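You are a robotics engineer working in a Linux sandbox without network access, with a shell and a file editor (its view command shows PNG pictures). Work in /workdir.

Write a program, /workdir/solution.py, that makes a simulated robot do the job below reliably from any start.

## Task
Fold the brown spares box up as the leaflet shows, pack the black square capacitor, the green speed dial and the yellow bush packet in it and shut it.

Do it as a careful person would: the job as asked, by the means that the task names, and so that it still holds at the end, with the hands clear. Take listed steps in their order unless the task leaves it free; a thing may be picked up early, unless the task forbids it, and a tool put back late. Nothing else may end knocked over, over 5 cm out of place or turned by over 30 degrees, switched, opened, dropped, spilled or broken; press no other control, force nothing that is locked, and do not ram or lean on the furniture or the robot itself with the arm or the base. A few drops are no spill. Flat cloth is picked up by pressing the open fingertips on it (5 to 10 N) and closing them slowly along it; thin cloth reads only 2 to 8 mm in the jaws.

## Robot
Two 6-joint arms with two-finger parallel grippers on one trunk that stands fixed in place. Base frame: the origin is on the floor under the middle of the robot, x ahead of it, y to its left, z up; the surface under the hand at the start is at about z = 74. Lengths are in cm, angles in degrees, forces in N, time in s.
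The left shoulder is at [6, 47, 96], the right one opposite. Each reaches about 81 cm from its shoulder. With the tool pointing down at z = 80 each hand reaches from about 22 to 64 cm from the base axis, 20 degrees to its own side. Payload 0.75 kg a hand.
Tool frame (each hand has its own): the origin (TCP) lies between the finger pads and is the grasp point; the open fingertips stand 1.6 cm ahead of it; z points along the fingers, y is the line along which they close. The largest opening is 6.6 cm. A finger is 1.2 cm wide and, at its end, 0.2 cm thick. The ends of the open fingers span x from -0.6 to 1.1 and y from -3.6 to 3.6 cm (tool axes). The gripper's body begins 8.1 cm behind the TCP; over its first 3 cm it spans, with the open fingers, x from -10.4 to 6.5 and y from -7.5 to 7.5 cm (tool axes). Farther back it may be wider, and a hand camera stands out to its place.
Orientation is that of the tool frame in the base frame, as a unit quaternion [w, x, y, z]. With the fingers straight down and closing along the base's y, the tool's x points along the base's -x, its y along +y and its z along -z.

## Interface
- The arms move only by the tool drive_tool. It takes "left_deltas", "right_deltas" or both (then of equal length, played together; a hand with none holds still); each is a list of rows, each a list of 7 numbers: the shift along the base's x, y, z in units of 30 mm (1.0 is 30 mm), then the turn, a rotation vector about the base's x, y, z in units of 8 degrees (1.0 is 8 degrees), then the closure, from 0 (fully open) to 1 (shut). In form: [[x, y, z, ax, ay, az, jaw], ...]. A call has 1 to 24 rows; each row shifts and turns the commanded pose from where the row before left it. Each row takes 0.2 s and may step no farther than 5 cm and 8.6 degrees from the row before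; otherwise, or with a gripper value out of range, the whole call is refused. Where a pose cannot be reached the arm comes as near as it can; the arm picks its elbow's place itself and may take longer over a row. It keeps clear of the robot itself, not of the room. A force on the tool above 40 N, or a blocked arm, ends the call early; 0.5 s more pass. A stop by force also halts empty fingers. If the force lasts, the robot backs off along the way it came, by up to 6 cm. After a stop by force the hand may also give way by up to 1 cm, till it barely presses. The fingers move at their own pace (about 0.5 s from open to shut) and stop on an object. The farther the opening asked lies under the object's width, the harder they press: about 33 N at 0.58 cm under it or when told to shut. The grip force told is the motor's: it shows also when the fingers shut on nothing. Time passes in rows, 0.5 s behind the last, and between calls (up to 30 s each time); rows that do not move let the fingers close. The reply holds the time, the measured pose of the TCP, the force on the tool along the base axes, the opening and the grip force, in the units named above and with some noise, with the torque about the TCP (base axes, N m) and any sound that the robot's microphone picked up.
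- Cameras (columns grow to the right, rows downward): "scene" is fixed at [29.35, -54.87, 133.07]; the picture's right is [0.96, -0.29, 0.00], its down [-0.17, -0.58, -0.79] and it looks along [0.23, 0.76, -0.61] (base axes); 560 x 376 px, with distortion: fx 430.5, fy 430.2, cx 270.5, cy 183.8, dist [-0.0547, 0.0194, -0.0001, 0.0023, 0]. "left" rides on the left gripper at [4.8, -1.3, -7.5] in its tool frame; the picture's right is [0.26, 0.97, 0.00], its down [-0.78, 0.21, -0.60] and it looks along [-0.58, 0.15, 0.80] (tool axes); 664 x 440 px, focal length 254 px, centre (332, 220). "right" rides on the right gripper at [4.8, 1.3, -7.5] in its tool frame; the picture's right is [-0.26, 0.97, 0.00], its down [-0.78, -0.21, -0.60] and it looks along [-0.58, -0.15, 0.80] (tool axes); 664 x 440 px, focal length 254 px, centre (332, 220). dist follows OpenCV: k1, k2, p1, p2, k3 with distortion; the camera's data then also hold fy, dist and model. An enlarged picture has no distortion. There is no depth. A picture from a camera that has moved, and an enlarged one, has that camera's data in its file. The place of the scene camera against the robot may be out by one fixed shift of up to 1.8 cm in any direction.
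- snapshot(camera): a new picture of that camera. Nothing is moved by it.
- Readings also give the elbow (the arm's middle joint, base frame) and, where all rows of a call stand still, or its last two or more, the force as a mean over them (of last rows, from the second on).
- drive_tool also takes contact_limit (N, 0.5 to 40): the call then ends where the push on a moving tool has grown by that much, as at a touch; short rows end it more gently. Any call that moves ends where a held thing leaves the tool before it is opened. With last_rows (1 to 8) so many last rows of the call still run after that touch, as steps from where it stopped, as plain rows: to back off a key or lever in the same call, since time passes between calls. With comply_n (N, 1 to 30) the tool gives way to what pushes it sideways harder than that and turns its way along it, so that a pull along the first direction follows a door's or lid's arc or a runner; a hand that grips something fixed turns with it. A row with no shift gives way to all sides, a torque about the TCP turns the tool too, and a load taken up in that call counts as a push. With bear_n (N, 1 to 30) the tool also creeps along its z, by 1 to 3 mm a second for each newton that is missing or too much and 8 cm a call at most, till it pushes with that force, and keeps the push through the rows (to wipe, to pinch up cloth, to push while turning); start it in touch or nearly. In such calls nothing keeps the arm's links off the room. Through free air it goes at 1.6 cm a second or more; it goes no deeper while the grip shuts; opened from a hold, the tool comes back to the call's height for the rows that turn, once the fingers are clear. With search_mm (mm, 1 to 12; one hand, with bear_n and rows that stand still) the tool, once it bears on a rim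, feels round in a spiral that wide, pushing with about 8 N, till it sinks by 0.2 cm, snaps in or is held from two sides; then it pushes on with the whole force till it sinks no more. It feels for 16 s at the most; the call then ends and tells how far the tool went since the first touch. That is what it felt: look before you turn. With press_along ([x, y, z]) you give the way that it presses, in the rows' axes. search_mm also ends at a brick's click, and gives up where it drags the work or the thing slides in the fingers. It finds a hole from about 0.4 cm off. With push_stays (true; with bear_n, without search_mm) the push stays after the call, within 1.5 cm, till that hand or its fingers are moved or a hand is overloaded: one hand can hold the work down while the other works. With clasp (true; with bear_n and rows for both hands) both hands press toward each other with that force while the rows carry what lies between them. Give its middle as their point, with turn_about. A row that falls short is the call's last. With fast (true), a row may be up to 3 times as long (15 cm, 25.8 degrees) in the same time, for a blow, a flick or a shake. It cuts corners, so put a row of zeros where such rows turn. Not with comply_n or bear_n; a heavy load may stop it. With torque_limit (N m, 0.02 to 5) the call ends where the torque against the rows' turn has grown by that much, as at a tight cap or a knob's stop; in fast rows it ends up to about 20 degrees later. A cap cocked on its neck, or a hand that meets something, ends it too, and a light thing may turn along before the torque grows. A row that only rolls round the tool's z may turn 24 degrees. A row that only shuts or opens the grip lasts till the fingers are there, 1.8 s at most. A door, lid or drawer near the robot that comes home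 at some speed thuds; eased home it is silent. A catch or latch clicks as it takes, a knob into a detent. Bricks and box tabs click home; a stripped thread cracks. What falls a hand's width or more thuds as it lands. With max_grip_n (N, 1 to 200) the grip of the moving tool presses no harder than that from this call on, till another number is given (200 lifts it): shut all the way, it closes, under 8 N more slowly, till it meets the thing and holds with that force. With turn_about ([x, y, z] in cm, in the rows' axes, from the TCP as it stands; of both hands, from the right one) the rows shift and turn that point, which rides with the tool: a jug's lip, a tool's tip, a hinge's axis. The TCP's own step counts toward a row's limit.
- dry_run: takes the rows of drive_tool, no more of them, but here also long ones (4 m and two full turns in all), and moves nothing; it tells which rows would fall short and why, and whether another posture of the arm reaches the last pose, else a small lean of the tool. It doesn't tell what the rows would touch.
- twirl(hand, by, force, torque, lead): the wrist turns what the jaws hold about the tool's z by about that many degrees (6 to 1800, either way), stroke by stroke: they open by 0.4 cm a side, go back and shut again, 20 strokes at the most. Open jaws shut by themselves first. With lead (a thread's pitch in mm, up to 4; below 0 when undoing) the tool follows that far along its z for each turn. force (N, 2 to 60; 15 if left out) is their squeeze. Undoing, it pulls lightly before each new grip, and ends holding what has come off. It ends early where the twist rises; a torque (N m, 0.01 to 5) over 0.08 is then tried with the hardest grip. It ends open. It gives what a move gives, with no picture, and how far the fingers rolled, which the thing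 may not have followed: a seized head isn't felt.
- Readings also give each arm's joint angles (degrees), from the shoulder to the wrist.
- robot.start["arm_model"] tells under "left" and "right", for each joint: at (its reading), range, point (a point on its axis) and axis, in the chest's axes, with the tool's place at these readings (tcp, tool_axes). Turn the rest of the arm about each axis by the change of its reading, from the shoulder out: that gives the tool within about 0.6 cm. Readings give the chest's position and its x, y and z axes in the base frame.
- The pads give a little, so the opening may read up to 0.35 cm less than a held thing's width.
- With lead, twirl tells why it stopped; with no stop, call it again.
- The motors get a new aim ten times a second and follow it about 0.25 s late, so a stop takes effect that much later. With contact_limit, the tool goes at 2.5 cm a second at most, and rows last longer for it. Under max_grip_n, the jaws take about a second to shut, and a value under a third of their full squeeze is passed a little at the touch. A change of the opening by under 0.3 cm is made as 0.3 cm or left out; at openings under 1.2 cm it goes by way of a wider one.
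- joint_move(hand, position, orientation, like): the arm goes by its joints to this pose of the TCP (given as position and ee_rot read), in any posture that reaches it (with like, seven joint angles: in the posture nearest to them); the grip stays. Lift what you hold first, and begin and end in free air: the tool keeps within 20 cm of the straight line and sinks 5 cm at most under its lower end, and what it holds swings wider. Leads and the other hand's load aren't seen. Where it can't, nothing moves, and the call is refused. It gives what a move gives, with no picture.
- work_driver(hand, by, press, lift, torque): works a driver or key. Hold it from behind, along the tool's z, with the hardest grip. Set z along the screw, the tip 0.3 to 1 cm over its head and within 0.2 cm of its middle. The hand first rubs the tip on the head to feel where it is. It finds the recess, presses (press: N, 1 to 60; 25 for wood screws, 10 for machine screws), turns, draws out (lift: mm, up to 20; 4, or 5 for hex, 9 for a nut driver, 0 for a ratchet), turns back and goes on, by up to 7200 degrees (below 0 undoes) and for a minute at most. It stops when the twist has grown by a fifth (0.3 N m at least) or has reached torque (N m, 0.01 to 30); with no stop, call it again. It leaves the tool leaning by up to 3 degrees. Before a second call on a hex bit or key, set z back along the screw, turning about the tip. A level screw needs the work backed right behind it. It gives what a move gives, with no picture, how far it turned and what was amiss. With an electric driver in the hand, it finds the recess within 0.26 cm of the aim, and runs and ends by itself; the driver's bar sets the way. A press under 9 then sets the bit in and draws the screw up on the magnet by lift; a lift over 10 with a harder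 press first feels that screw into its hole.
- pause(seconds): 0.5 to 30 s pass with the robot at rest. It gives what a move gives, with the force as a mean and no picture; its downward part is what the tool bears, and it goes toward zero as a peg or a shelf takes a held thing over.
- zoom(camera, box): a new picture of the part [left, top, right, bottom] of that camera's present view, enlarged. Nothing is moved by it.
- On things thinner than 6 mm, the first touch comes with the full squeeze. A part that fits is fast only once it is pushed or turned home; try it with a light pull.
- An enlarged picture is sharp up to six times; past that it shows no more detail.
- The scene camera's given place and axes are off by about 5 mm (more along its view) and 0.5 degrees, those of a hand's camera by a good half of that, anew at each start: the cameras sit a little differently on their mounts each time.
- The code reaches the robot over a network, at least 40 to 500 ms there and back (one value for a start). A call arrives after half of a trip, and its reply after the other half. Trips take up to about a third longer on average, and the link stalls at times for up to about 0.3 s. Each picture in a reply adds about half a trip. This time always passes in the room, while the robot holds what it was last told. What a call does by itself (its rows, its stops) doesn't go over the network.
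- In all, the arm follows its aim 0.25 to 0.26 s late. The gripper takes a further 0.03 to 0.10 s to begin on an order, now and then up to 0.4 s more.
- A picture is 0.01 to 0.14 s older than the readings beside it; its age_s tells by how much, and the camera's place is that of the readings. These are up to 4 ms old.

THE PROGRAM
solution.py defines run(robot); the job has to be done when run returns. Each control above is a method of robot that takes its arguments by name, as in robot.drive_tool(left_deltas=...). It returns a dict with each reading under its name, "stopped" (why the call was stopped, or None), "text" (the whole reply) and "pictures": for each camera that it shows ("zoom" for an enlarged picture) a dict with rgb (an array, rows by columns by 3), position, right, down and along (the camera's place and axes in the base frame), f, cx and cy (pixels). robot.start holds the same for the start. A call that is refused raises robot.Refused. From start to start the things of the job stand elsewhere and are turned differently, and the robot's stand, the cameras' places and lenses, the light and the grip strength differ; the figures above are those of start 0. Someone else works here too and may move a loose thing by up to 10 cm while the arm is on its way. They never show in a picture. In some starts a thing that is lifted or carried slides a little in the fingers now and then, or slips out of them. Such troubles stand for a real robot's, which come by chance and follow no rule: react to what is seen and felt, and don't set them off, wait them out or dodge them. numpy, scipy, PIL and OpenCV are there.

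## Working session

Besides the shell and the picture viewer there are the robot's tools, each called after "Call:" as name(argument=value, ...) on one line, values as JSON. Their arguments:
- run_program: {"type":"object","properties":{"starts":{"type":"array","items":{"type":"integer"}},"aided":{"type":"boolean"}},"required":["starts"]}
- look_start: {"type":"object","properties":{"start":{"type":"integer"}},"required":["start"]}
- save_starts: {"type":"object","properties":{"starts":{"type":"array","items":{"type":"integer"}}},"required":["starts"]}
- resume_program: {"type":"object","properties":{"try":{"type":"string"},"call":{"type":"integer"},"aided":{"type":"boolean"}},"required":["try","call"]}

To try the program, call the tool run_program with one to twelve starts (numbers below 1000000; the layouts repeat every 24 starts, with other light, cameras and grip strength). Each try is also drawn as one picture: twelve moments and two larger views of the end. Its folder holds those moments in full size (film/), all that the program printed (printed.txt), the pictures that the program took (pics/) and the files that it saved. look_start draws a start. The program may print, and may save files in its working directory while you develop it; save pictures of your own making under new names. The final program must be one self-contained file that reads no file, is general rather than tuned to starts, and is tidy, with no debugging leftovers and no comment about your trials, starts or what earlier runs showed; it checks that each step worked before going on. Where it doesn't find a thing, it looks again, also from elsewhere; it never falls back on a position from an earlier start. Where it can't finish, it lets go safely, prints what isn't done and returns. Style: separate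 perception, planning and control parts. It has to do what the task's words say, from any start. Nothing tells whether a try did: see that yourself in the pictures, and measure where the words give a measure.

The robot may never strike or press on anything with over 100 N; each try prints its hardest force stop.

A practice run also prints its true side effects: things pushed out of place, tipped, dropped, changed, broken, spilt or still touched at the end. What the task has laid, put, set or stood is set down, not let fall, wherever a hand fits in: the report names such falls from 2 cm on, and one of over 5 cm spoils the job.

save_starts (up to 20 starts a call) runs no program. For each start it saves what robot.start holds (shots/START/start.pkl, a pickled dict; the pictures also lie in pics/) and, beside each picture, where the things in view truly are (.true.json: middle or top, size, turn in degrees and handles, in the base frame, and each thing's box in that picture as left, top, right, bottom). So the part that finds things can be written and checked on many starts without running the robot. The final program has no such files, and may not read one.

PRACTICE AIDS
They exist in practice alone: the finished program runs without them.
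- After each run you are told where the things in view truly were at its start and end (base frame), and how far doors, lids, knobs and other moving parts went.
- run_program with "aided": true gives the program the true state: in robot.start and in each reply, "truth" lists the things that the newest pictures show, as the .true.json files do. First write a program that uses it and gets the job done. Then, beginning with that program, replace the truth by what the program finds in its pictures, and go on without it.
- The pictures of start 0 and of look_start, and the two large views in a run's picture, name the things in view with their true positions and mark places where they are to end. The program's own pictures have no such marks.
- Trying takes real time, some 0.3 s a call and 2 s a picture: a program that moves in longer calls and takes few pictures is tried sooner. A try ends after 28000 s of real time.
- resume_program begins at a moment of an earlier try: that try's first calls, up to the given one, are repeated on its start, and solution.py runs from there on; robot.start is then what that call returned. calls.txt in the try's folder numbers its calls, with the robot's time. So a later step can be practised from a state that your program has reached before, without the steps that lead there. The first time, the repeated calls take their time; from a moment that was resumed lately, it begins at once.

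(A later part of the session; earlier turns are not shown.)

```bash
cd /workdir/dev; cat see.py
```

```text
import cv2
from copy import copy
from scipy.ndimage import gaussian_filter1d, uniform_filter1d
from scipy.optimize import minimize
from plan import *

# ---------------------------------------------------------------- perception

NAMES = list(PANELS)
HUE_STEP = 0.075        # log(green / red) of card over that of wood


def _lineage(name):
    return [name] + _lineage(PANELS[name][0]) if name else []


def _edge_samples():
    """Points along all cuts, creases and slots of the flat blank: panel, place, direction."""
    lines = [(0, vec(s * 2.9, -7.36), vec(s * 6.1, -7.36)) for s in (1, -1)]
    for index, name in reversed(list(enumerate(NAMES))):
        outline = np.array(PANELS[name][3], float)
        lines += [(index, a, b) for a, b in zip(outline, np.roll(outline, -1, 0))]
    panels, places, directions = [], np.zeros((0, 2)), []
    for index, a, b in lines:
        count = int(np.linalg.norm(b - a) / 0.8)
        children = [np.float32(panel[3]) for panel in PANELS.values() if panel[0] == NAMES[index]]
        for place in a + np.outer(np.arange(count) + 0.5, b - a) / max(count, 1):
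            if all(cv2.pointPolygonTest(child, tuple(place), True) < -0.05 for child in children):
                panels.append(index)
                directions.append([*unit(b - a), 0])
                places = np.vstack([places, place])
    return np.array(panels), np.c_[places, np.full(len(places), CARD / 2)], np.array(directions)


EDGE_PANEL, EDGE_PLACE, EDGE_DIRECTION = _edge_samples()
EDGE_MOVED_BY = np.array([[crease in _lineage(name) for crease in CREASES] for name in NAMES])[EDGE_PANEL]


def _half_planes(outline):
    hull = cv2.convexHull(np.float32(outline))[:, 0].astype(float)
    along = np.roll(hull, -1, 0) - hull
    outward = along[:, ::-1] * (1, -1) / np.linalg.norm(along, axis=1)[:, None]
    return outward, (outward * hull).sum(1)


PANEL_BOUNDS = [_half_planes(panel[3]) for panel in PANELS.values()]


class Shape:
    """The box's edges, faces and creases in the base frame."""

    def __init__(self, box):
        poses = panel_poses(box.angles).values()
        self.turns = np.array([box.axes @ R for R, _ in poses])
        self.shifts = np.array([box.at(*t) for _, t in poses])
        self.points = np.einsum('nij,nj->ni', self.turns[EDGE_PANEL], EDGE_PLACE) + self.shifts[EDGE_PANEL]
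        self.directions = np.einsum('nij,nj->ni', self.turns[EDGE_PANEL], EDGE_DIRECTION)
        placed = list(zip(PANELS.values(), self.turns, self.shifts))
        self.faces = [np.c_[panel[3], np.full(len(panel[3]), CARD / 2)] @ R.T + t for panel, R, t in placed]
        self.pivots = np.array([R @ vec(*panel[1], CARD / 2) + t for panel, R, t in placed[1:]])
        self.hinges = np.array([R @ panel[2] for panel, R, _ in placed[1:]])

    def faces_between(self, eye, point):
        """The faces that have the eye on one side and the point on the other."""
        return [face for face, R in zip(self.faces, self.turns) if ((eye - face[0]) @ R[:, 2]) * ((point - face[0]) @ R[:, 2]) < 0]

    def hidden_from(self, eye):
        """Which edge points lie behind another panel."""
        hidden = np.zeros(len(self.points), bool)
        for index, (R, t, (outward, bound)) in enumerate(zip(self.turns, self.shifts, PANEL_BOUNDS)):
            start, ends = (eye - t) @ R - UP * CARD / 2, (self.points - t) @ R - UP * CARD / 2
            behind = (ends[:, 2] * np.sign(start[2]) < -0.1) & (EDGE_PANEL != index)
            hits = start + (ends[behind] - start) * (start[2] / (start[2] - ends[behind, 2]))[:, None]
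            hidden[behind] |= (hits[:, :2] @ outward.T < bound + 0.1).all(1)
        return hidden


def finger_hulls(width):
    """Convex pieces that enclose the fingers, in the tool frame."""
    sections = ((2.0, 0.9, 0.5), (-3.0, 2.7, 2.3)), ((-2.4, 2.7, 5.5), (-5.0, 3.2, 6.0))
    return [np.array([(0.25 + a * half, s * (width / 2 + y), z) for z, half, back in piece for a in (1, -1) for y in (-0.3, back)])
            for piece in sections for s in (1, -1)]


def disc(size):
    return cv2.getStructuringElement(cv2.MORPH_ELLIPSE, (size, size))


class View:
    """A hand camera's picture, and where it is believed to have been taken from."""

    def __init__(self, picture, arm, mount):
        self.side, self.joints, self.rgb = arm.side, arm.joints, picture['rgb']
        self.focal, self.middle = picture['f'], vec(picture['cx'], picture['cy'])
        (read_at, read_axes), (position, axes) = forward(arm.side, arm.joints - arm.error), forward(arm.side, arm.joints)
        spin = axes @ read_axes.T
        self.eye = position + spin @ (picture['position'] - read_at) + axes @ mount[:3]
        self.axes = rotation(axes @ mount[3:]) @ spin @ frame(picture['along'], picture['down'])
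        logs = np.log(self.rgb.astype(np.float32) + 6)
        self.light, self.hue = logs.mean(2), logs[..., 1] - logs[..., 0]
        smooth = cv2.GaussianBlur(logs, (0, 0), 1.2)
        self.green, self.blue = smooth[..., 1] - smooth[..., 0], smooth[..., 2] - smooth[..., 1]
        self.brown = (self.blue < -0.14) & (self.light > 4.2)
        self.shade = smooth.mean(2) - (np.median(self.light[self.brown]) if self.brown.any() else 4.8)
        fingers = np.zeros(self.light.shape, np.uint8)
        for hull in finger_hulls(arm.opening):
            cv2.fillConvexPoly(fingers, cv2.convexHull(np.int32(self.project(hull @ axes.T + position)[0])), 1)
        grey = (self.green + self.blue > -0.38) & (self.green < 0.25)
        self.black = cv2.morphologyEx(np.uint8((self.shade < -0.55) & (grey | (fingers > 0))), cv2.MORPH_OPEN, disc(3))
        _, blobs = cv2.connectedComponents(self.black)
        from_outside = np.isin(blobs, np.r_[blobs[-1], blobs[:, 0], blobs[:, -1]]) * self.black
        self.masks = {}
        self.fingers = cv2.dilate(from_outside & cv2.dilate(fingers, disc(15)), disc(7))
        self.clear = np.float32(1 - cv2.dilate(cv2.morphologyEx(self.black, cv2.MORPH_CLOSE, disc(11)), disc(5)))
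        self.clear[[0, -1]] = self.clear[:, [0, -1]] = 0

    def moved(self, change):
        """The same picture, taken to be from a place shifted and turned by this much."""
        other = copy(self)
        other.eye, other.axes = self.eye + change[:3], rotation(change[3:]) @ self.axes
        return other

    def hue_counts(self):
        return np.histogram(cv2.GaussianBlur(self.hue, (0, 0), 2)[self.brown], 100, (-0.5, 0))[0]

    def tell_card(self, card_hue):
        """How much each pixel looks like card: 1 for card, 0 for anything else, a half where it is too dark to say."""
        self.card_hue = card_hue
        hue = cv2.GaussianBlur(self.hue, (0, 0), 1.0) - card_hue
        card = np.interp(hue / HUE_STEP, (-0.85, -0.25, 0.6, 1.2), (0, 1, 1, 0)) * np.interp(self.blue, (-0.7, -0.55, -0.14, -0.08), (0, 1, 1, 0))
        lit = np.interp(self.shade, (-0.9, -0.45), (0, 1)) * self.clear
        self.card = np.float32(0.5 + (card - 0.5) * lit)

    def project(self, points):
        """Pixels, and pixels per centimetre there."""
        local = (points - self.eye) @ self.axes
        scale = self.focal / np.maximum(local[..., 2], 0.5)
        return self.middle + local[..., :2] * scale[..., None], scale

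    def ground(self, pixels, height=0.0):
        """Where the rays of these pixels meet the level at this height over the table."""
        rays = np.concatenate([(pixels - self.middle) / self.focal, np.ones_like(pixels[..., :1])], -1) @ self.axes.T
        return self.eye + rays * ((TABLE_Z + height - self.eye[2]) / np.minimum(rays[..., 2:], -0.05))

    @staticmethod
    def sample(image, pixels, outside=0.0):
        grid = np.float32(pixels).reshape(len(pixels), -1, 2)
        return cv2.remap(image, grid, None, cv2.INTER_LINEAR, borderValue=outside).reshape(pixels.shape[:-1])

    def coloured(self, colour):
        if colour not in self.masks:
            self.masks[colour] = self.pixels_of(colour)
        return self.masks[colour]

    def pixels_of(self, colour):
        """The pixels of this colour, judged against the browns of table and card, with their shaded borders."""
        brown = np.median(self.blue[self.brown])
        if colour == 'green':
            return np.float32(self.green > self.card_hue / 2 + 0.17) * (cv2.dilate(np.uint8(self.green > 0.3), disc(9)) > 0)
        if colour == 'yellow':
            core = (self.blue < brown - 0.3) & (self.green > self.card_hue - 0.06) | (self.blue < brown - 0.5)
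        else:
            core = (self.green + self.blue > 0.6 * (self.card_hue + brown)) & (self.shade < 0.2) | (self.black > 0)
            core &= cv2.dilate(np.uint8(self.green > 0.25), disc(9)) == 0
        core = np.uint8(core & (self.fingers == 0))
        lit = cv2.morphologyEx(self.shade, cv2.MORPH_CLOSE, np.ones((25, 25))).clip(None, -0.1)
        return np.float32(core | cv2.dilate(core, disc(5)) & (self.shade < lit - 0.35) & (self.fingers == 0))

    def silhouette(self, faces):
        mask = np.zeros(self.light.shape, np.float32)
        for face in faces:
            cv2.fillPoly(mask, [np.int32(self.project(face)[0] * 8)], 1, shift=3)
        return mask


class Sight:
    """The edge points of a shape that a view shows, with the direction across each in the picture."""

    def __init__(self, view, shape, chosen=True):
        self.view, self.shape = view, shape
        pixels, scale = view.project(shape.points)
        along = view.project(shape.points + shape.directions * 0.1)[0] - pixels
        length = np.linalg.norm(along, axis=1) + 1e-9
        shown = (view.sample(view.clear, pixels) > 0.99) & ~shape.hidden_from(view.eye) & (length > 0.02 * scale) & (scale < 60)
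        shown &= chosen
        self.index = np.flatnonzero(shown)
        self.pixels, self.scale = pixels[shown], scale[shown]
        self.along = (along / length[:, None])[shown]
        self.across = self.along[:, ::-1] * (1, -1)
        self.weight = np.minimum(length / (0.1 * scale), 1)[shown]
        self.mask = view.silhouette(shape.faces)

    def profiles(self, image, offsets, outside=0.0):
        """The image across each edge, at these offsets in centimetres."""
        steps = offsets[:, None, None] * self.across[:, None, None] + vec(-0.3, -0.1, 0.1, 0.3)[:, None] * self.along[:, None, None]
        return self.view.sample(image, self.pixels[:, None, None] + steps * self.scale[:, None, None, None], outside).mean(2)

    def polarity(self):
        """1 or -1 for points of the outline, by the side on which the box is; 0 for inner edges."""
        step = self.profiles(self.mask, vec(-0.7, -0.35, 0.35, 0.7)) @ vec(0.5, 0.5, -0.5, -0.5)
        return np.where(abs(step) > 0.7, np.sign(step), 0)

    def outline_strength(self, reach):
        """Where, within reach of each outline point, card gives way to something else."""
        offsets = np.arange(-reach - 0.8, reach + 0.81, 0.1)
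        card = uniform_filter1d(self.profiles(self.view.card, offsets, 0.5), 7, axis=1)
        return offsets[8:-8], (card[:, 4:-12] - card[:, 12:-4]) * self.polarity()[:, None]

    def edge_strength(self, reach):
        """Steps in hue or light, and dark lines, within reach of each edge point; about 1 for a plain edge."""
        offsets = np.arange(-reach - 0.48, reach + 0.49, 0.06)
        light, hue = (self.profiles(image, offsets) for image in (self.view.light, self.view.hue))
        slope = lambda profile: gaussian_filter1d(profile, 2.0, order=1, axis=1) * 7
        line = np.maximum(gaussian_filter1d(light - light.mean(), 3.0, order=2, axis=1), 0) * 35
        strength = np.sqrt((slope(hue) / HUE_STEP) ** 2 + (slope(light) / 0.3) ** 2 + (line / 0.2) ** 2)
        return offsets[8:-8], (strength * (self.profiles(self.view.clear, offsets).min(1) > 0.99)[:, None])[:, 8:-8]

    def matches(self, reach):
        """By how much each edge point is off across its edge, and how sure that is."""
        offsets, strength = self.outline_strength(reach) if reach > 0.6 else self.edge_strength(reach)
        peaks = np.zeros_like(strength)
        peaks[:, 1:-1] = strength[:, 1:-1] * ((strength[:, 1:-1] >= strength[:, 2:]) & (strength[:, 1:-1] >= strength[:, :-2]))
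        best = (np.minimum(peaks, 1.5) * np.exp(-(offsets / reach) ** 2)).argmax(1)
        return offsets[best], np.clip(peaks[np.arange(len(best)), best] * 2 - 0.5, 0, 1) * self.weight

    def slopes(self, origin):
        """How each edge point moves across its edge with the box's x, y, yaw and creases, and with the camera's pose."""
        shape, view = self.shape, self.view
        points = shape.points[self.index]
        local = (points - view.eye) @ view.axes
        normal = np.c_[self.across, -(self.across * local[:, :2]).sum(1) / local[:, 2]] @ view.axes.T
        swings = np.einsum('ijk,ik->ij', np.cross(shape.hinges, points[:, None] - shape.pivots), normal) * EDGE_MOVED_BY[self.index]
        by_box = np.c_[normal[:, :2], np.radians(np.cross(points - origin, normal)[:, 2]), np.radians(swings)]
        return by_box, -np.c_[normal, np.cross(points - view.eye, normal)]

    def agreement(self):
        """How well the picture bears the shape out: by its edges, and by the card within its outline."""
        edges = (np.minimum(self.edge_strength(0.15)[1].max(1), 1) - 0.45) @ self.weight if len(self.index) else 0.0
        scale = self.view.project(self.shape.shifts[0])[1]
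        return edges + 0.5 * ((self.view.card - 0.5) * self.mask).sum() / max(scale, 6) ** 2

    def outline_found(self):
        """How many points of the outline the picture shows where they should be, and how many it could show."""
        if not len(self.index):
            return vec(0, 0)
        weight = self.weight * abs(self.polarity())
        found = (self.outline_strength(0.25)[1].max(1) > 0.3) | (self.edge_strength(0.15)[1].max(1) > 0.8)
        return vec(found @ weight, weight.sum())


def search(views, box, reach, spread):
    """The box, moved within reach (cm) and spread (degrees) to where its outline covers most card."""
    cell, half = 0.4, int((38 + reach) / 0.4)
    grid = (np.indices((2 * half + 1,) * 2).transpose(2, 1, 0) - half) * cell + box.origin[:2]
    cards = []
    for view in views:
        pixels, scale = view.project(np.dstack([grid, np.full(grid.shape[:2], TABLE_Z)]))
        cards.append(np.float32((view.sample(view.card, pixels, 0.5) - 0.5) * np.minimum(scale / 5, 1)))
    best = (-np.inf,)
    for yaw in box.yaw + np.arange(-spread, spread + 1, 2.5):
        faces, scores = Shape(Box(*box.origin[:2], yaw, box.angles)).faces, 0
        for view, card in zip(views, cards):
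            mask = np.zeros((191, 191), np.float32)
            for face in faces:
                shadow = view.eye + (face - view.eye) * (view.eye[2] - TABLE_Z) / np.maximum(view.eye[2] - face[:, 2:], 2)
                cv2.fillPoly(mask, [np.int32(((shadow - box.origin)[:, :2] / cell + 95) * 8)], 1, shift=3)
            scores = scores + cv2.matchTemplate(card, mask - cv2.GaussianBlur(mask, (0, 0), 7) * 0.85, cv2.TM_CCORR)
        _, score, _, place = cv2.minMaxLoc(scores)
        best = max(best, (score, *(box.origin[:2] + (vec(*place) - (half - 95)) * cell), yaw))
    return Box(*best[1:], box.angles)


COARSE, FINE = (2, 1.5, 1, 0.8), (0.5, 0.5, 0.3, 0.3)
VIEW_DOUBT = vec(0.25, 0.25, 0.25, 0.007, 0.007, 0.007)


class Fit:
    """The box and the cameras' poses, adjusted within their doubts till the edges match the pictures."""

    def __init__(self, views, box, doubts, reaches, view_doubt=VIEW_DOUBT):
        start, count = np.r_[box.origin[:2], box.yaw, [box.angles[name] for name in CREASES]], 3 + len(CREASES)
        prior = 1 / np.r_[doubts, np.tile(view_doubt, len(views))] ** 2
        change = np.zeros(len(prior))
        self.box, self.views, self.information = box, views, np.zeros((len(prior),) * 2)
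        for reach in reaches:
            shape, blocks = Shape(self.box), []
            for k, view in enumerate(self.views):
                sight = Sight(view, shape)
                if len(sight.index):
                    slopes = np.zeros((len(sight.index), len(prior)))
                    slopes[:, :count], slopes[:, count + 6 * k:count + 6 * k + 6] = sight.slopes(self.box.origin)
                    blocks.append((slopes, *sight.matches(reach)))
            if not blocks:
                break
            slopes, offsets, sure = map(np.concatenate, zip(*blocks))
            step = np.zeros(len(prior))
            for _ in range(4):
                weights = sure / (1 + ((offsets - slopes @ step) / (0.35 * reach)) ** 2) ** 2 / 0.3 ** 2
                self.information = slopes.T @ (slopes * weights[:, None])
                step = np.linalg.solve(self.information + np.diag(prior), slopes.T @ (weights * offsets) - prior * change)
            change += step
            values = start + change[:count]
            self.box = Box(*values[:3], dict(zip(CREASES, values[3:])))
            self.views = [view.moved(own) for view, own in zip(views, change[count:].reshape(-1, 6))]
        found, self.shown = sum(Sight(view, Shape(self.box)).outline_found() for view in self.views)
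        self.quality = found / (self.shown + 5)


def scan(views, box, name, options):
    """The box with that one of the optional angles, at this crease and beyond it, which the pictures bear out best."""
    chosen = EDGE_MOVED_BY[:, CREASES.index(name)]
    boxes = [box.folded(angles) for angles in options]
    return max(boxes, key=lambda box: sum(Sight(view, shape, chosen).agreement() for shape in [Shape(box)] for view in views))


def rescan(views, box, unsure):
    """Tries the unsure creases through their ranges."""
    span = lambda name, step: np.arange(unsure[name][0], unsure[name][1] + 1, step)
    for outer, beyond in (('front', 'inner'), ('back', 'lid')):
        if outer in unsure and beyond in unsure:
            box = scan(views, box, outer, [{outer: a, beyond: b} for a in span(outer, 5.0) for b in span(beyond, 7.0)])
    for name in sorted(unsure, key=CREASES.index):
        box = scan(views, box, name, [{name: angle} for angle in span(name, 3.0)])
    return box


def doubts_of(box, shift, spin, bend):
    """Doubts of the box's x, y, yaw and creases; a crease that has never been bent is flat."""
    return np.r_[shift, shift, spin, [bend if abs(box.angles[name]) > 3 and name != 'top' else min(bend, 0.7) for name in CREASES]]


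class Patch:
    """The part of a view round a spot on the table: which pixels have an item's colour, which may hide it,
    and how much of its setting is the brown of table or card."""

    def __init__(self, view, item, shape):
        middle, scale = view.project(item.place + UP)
        self.view, self.zoom, self.corner = view, 8 / scale, middle - 7 * scale
        grid = np.indices((112, 112)).transpose(2, 1, 0) / self.zoom + self.corner
        self.coloured = cv2.morphologyEx(view.sample(view.coloured(item.colour), grid), cv2.MORPH_CLOSE, disc(13))
        screen = np.maximum(view.silhouette(shape.faces_between(view.eye, item.place + UP)), view.fingers)
        self.shown = np.maximum(1 - view.sample(screen, grid, 1.0), self.coloured)
        ring = cv2.circle(np.zeros((112, 112), np.uint8), (56, 56), 34, 1, 12) > 0
        self.setting = view.sample(np.float32(view.blue < np.median(view.blue[view.brown]) * 0.6), grid)[ring].mean()

    def overlap(self, item):
        """The area that the item's outline shares with its colour, and the area that the two cover together."""
        mask = np.zeros((224, 224), np.uint8)
        for part in item.parts():
            pixels = (self.view.project(part)[0] - self.corner) * self.zoom * 2 + 0.5
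            cv2.fillConvexPoly(mask, cv2.convexHull(np.int32(pixels * 8)), 255, shift=3)
        mask = cv2.resize(mask, (112, 112), interpolation=cv2.INTER_AREA)
        counted, mask = self.shown * (cv2.dilate(mask, np.ones((17, 17))) > 0), mask / 255
        return vec((np.minimum(mask, self.coloured) * counted).sum(), (np.maximum(mask, self.coloured) * counted).sum())


def ridge_strength(view, item):
    """How plain the long edges of the item's top are in the picture."""
    top, across = item.parts()[0][:4], turn(UP, item.yaw) @ Y
    points = np.vstack([np.linspace(top[0], top[1], 12)[2:-2], np.linspace(top[2], top[3], 12)[2:-2]])
    pixels = view.project(points[:, None] + np.linspace(-0.3, 0.3, 5)[:, None] * across)[0]
    profiles = view.sample(view.light, pixels).reshape(2, -1, 5).mean(1)
    return np.abs(np.diff(profiles)).sum() * (view.sample(view.coloured(item.colour), pixels).mean() > 0.5)


def fit_item(views, item, shape):
    """The item, shifted and turned till its outline matches its colour in the pictures, and how well it then does."""
    patches = [Patch(view, item, shape) for view in views]
    posed = lambda v: replace(item, place=item.place + vec(v[0], v[1], 0), yaw=v[2] * 30)

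    def mismatch(v):
        shared, covered = sum(patch.overlap(posed(v)) for patch in patches)
        return -shared / (covered + 60)

    def improved(v):
        return minimize(mismatch, v, method='Nelder-Mead', options={'initial_simplex': v + 0.5 * np.eye(4, 3), 'xatol': 0.03, 'fatol': 0.002}).x

    v = improved(vec(0, 0, item.yaw / 30))
    v = improved(min((vec(v[0], v[1], yaw) for yaw in np.arange(0, 6, 0.5)), key=mismatch))
    if item.foot:
        v = min((vec(v[0], v[1], yaw) for yaw in np.arange(0, 6, 0.2)),
                key=lambda v: mismatch(v) - 0.1 * np.mean([ridge_strength(view, posed(v)) for view in views]))
    return -mismatch(v) * min(1, max(patch.setting for patch in patches) / 0.7), posed(v)


def find_item(views, item, box, middle, reach):
    """The item where the pictures show it within reach of a spot, or None."""
    cells = np.arange(-reach, reach + 0.1, 0.5)
    grid = np.stack(np.meshgrid(cells, cells, [1.0]), -1)[:, :, 0] + vec(*middle[:2], TABLE_Z)
    votes = np.zeros(grid.shape[:2], np.float32)
    for view in views:
        mask = cv2.morphologyEx(np.uint8(view.sample(view.coloured(item.colour), view.project(grid)[0]) > 0.5), cv2.MORPH_OPEN, disc(3))
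        _, blobs, stats, _ = cv2.connectedComponentsWithStats(mask)
        votes += mask * (stats[blobs, cv2.CC_STAT_AREA] < 240)
    peaks = cv2.GaussianBlur(votes, (0, 0), 3)
    peaks *= (peaks == cv2.dilate(peaks, disc(11))) & (grid[..., 1] > WORK_Y[0]) & (grid[..., 1] < WORK_Y[1])
    spots = [grid.reshape(-1, 3)[k] - UP for k in np.argsort(-peaks, axis=None)[:6] if peaks.flat[k] > 0.2]
    fits = [fit_item(views, replace(item, place=spot + UP * CARD * box.covers(spot)), Shape(box)) for spot in spots]
    match, found = max(fits, key=lambda fit: fit[0], default=(0, None))
    return found if match > 0.58 else None


class Eyes:
    """Keeps track of the box through the hand cameras."""

    def __init__(self, robot, arms):
        self.robot, self.arms = robot, arms
        self.mounts = {side: np.zeros(6) for side in arms}
        self.hues = {side: np.zeros(100) for side in arms}

    def take(self, side):
        """A new view. The card's hue is found from the pair of peaks that wood and card make among all hues seen."""
        view = View(self.robot.snapshot(camera=side)['pictures'][side], self.arms[side], self.mounts[side])
        self.hues[side] += view.hue_counts()
        counts = gaussian_filter1d(self.hues[side], 2)
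        view.tell_card(-0.5 + 0.005 * ((counts[15:] * counts[:-15]).argmax() + 15.5))
        return view

    @staticmethod
    def resect(view, box, reach, spread):
        """Where the camera was, if the box lies as believed."""
        seen = search([view], box, reach, spread)
        spin = box.axes @ seen.axes.T
        moved = view.moved(np.r_[box.at(*seen.local(view.eye)) - view.eye, rotvec(spin)])
        return Fit([moved], box, doubts_of(box, 0.01, 0.01, 0.01), COARSE + COARSE[2:] + FINE, vec(2, 2, 2, 0.1, 0.1, 0.1))

    def discover(self, views, guess):
        """The flat blank, roughly, from cameras that are not calibrated yet; None if no view shows it."""
        boxes = [search([view], guess, 22, 60) for view in views]
        found = [box for view, box in zip(views, boxes) if self.resect(view, box, 2, 2.5).quality > 0.65]
        return Box(*np.mean([(*box.origin[:2], box.yaw) for box in found], 0)) if found else None

    def calibrate(self, views, box):
        """Finds each arm's joint errors and camera mount from views of the flat blank; None if too few show it."""
        spread = np.r_[np.radians([0.7, 0.7, 0.7, 2, 2, 2]), [0.3] * 3, np.radians([0.4] * 3)]
        prior, noise = np.diag(1 / np.r_[spread, spread, 3, 3, 0.2] ** 2), np.diag(vec(0.15, 0.15, 0.15, 0.004, 0.004, 0.004) ** 2)
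        cases = []
        for view in views:
            fit = self.resect(view, box, 7, 10)
            if fit.quality > 0.65 and fit.shown > 25:
                _, tool, axes, pivots = chain(view.side, view.joints)
                slopes, first = np.zeros((6, 27)), 12 * list(self.arms).index(view.side)
                slopes[:, first:first + 6] = np.vstack([np.cross(axes, view.eye - pivots).T, axes.T])
                slopes[:, first + 6:first + 12] = np.kron(np.eye(2), tool)
                slopes[:2, 24:26], slopes[:, 26] = -np.eye(2), -np.r_[np.cross(UP, view.eye - box.origin), UP]
                error = np.r_[fit.views[0].eye - view.eye, rotvec(fit.views[0].axes @ view.axes.T)]
                weight = np.linalg.inv(np.linalg.inv(fit.information[-6:, -6:] + 1e-3 * np.eye(6)) + noise)
                cases.append((slopes, weight, error, view.side))
        if min(sum(case[3] == side for case in cases) for side in self.arms) < 3:
            return None
        trust = np.ones(len(cases))
        for _ in range(6):
            x = np.linalg.solve(prior + sum(t * J.T @ W @ J for t, (J, W, _, _) in zip(trust, cases)),
                                sum(t * J.T @ W @ e for t, (J, W, e, _) in zip(trust, cases)))
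            trust = [1 / (1 + (e - J @ x) @ W @ (e - J @ x) / 15) for J, W, e, _ in cases]
        for side, own in zip(self.arms, x[:24].reshape(2, 12)):
            self.arms[side].correct(np.degrees(own[:6]))
            self.mounts[side] = self.mounts[side] + own[6:]
        return Box(*(box.origin[:2] + x[24:26]), box.yaw + np.degrees(x[26]))

    def track(self, views, box, guesses):
        """The box as it is now. Each guess gives the range of angles of the creases that may have been bent."""
        fits, sides = [], {name: (60, 100) for name in SIDES if box.angles[name] > 50}
        for reach, spread in ((4, 10), (15, 40)):
            for unsure in guesses:
                angles = box.angles | {name: (low + high) / 2 for name, (low, high) in unsure.items() if not low <= box.angles[name] <= high}
                found = search(views, box.folded(angles), reach, spread)
                fit = Fit(views, found, doubts_of(found, 2, 5, 4), COARSE[1:] + FINE[:2])
                found = rescan(fit.views, fit.box.folded(angles), sides | unsure)
                fits.append(Fit(views, found, doubts_of(found, 1, 2, 3), FINE))
            best = max(fits, key=lambda fit: fit.quality)
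            if best.quality > 0.8:
                break
        return best

    def confirm(self, views, box, unsure):
        """The box as views from close by show it, if it is still about where it was."""
        box = rescan(views, box, unsure)
        fit = Fit(views, box, doubts_of(box, 0.5, 1.5, 1.5), COARSE[2:] + FINE)
        fit.box = fit.box.folded({name: angle for name, angle in box.angles.items() if name not in unsure})
        return fit
```

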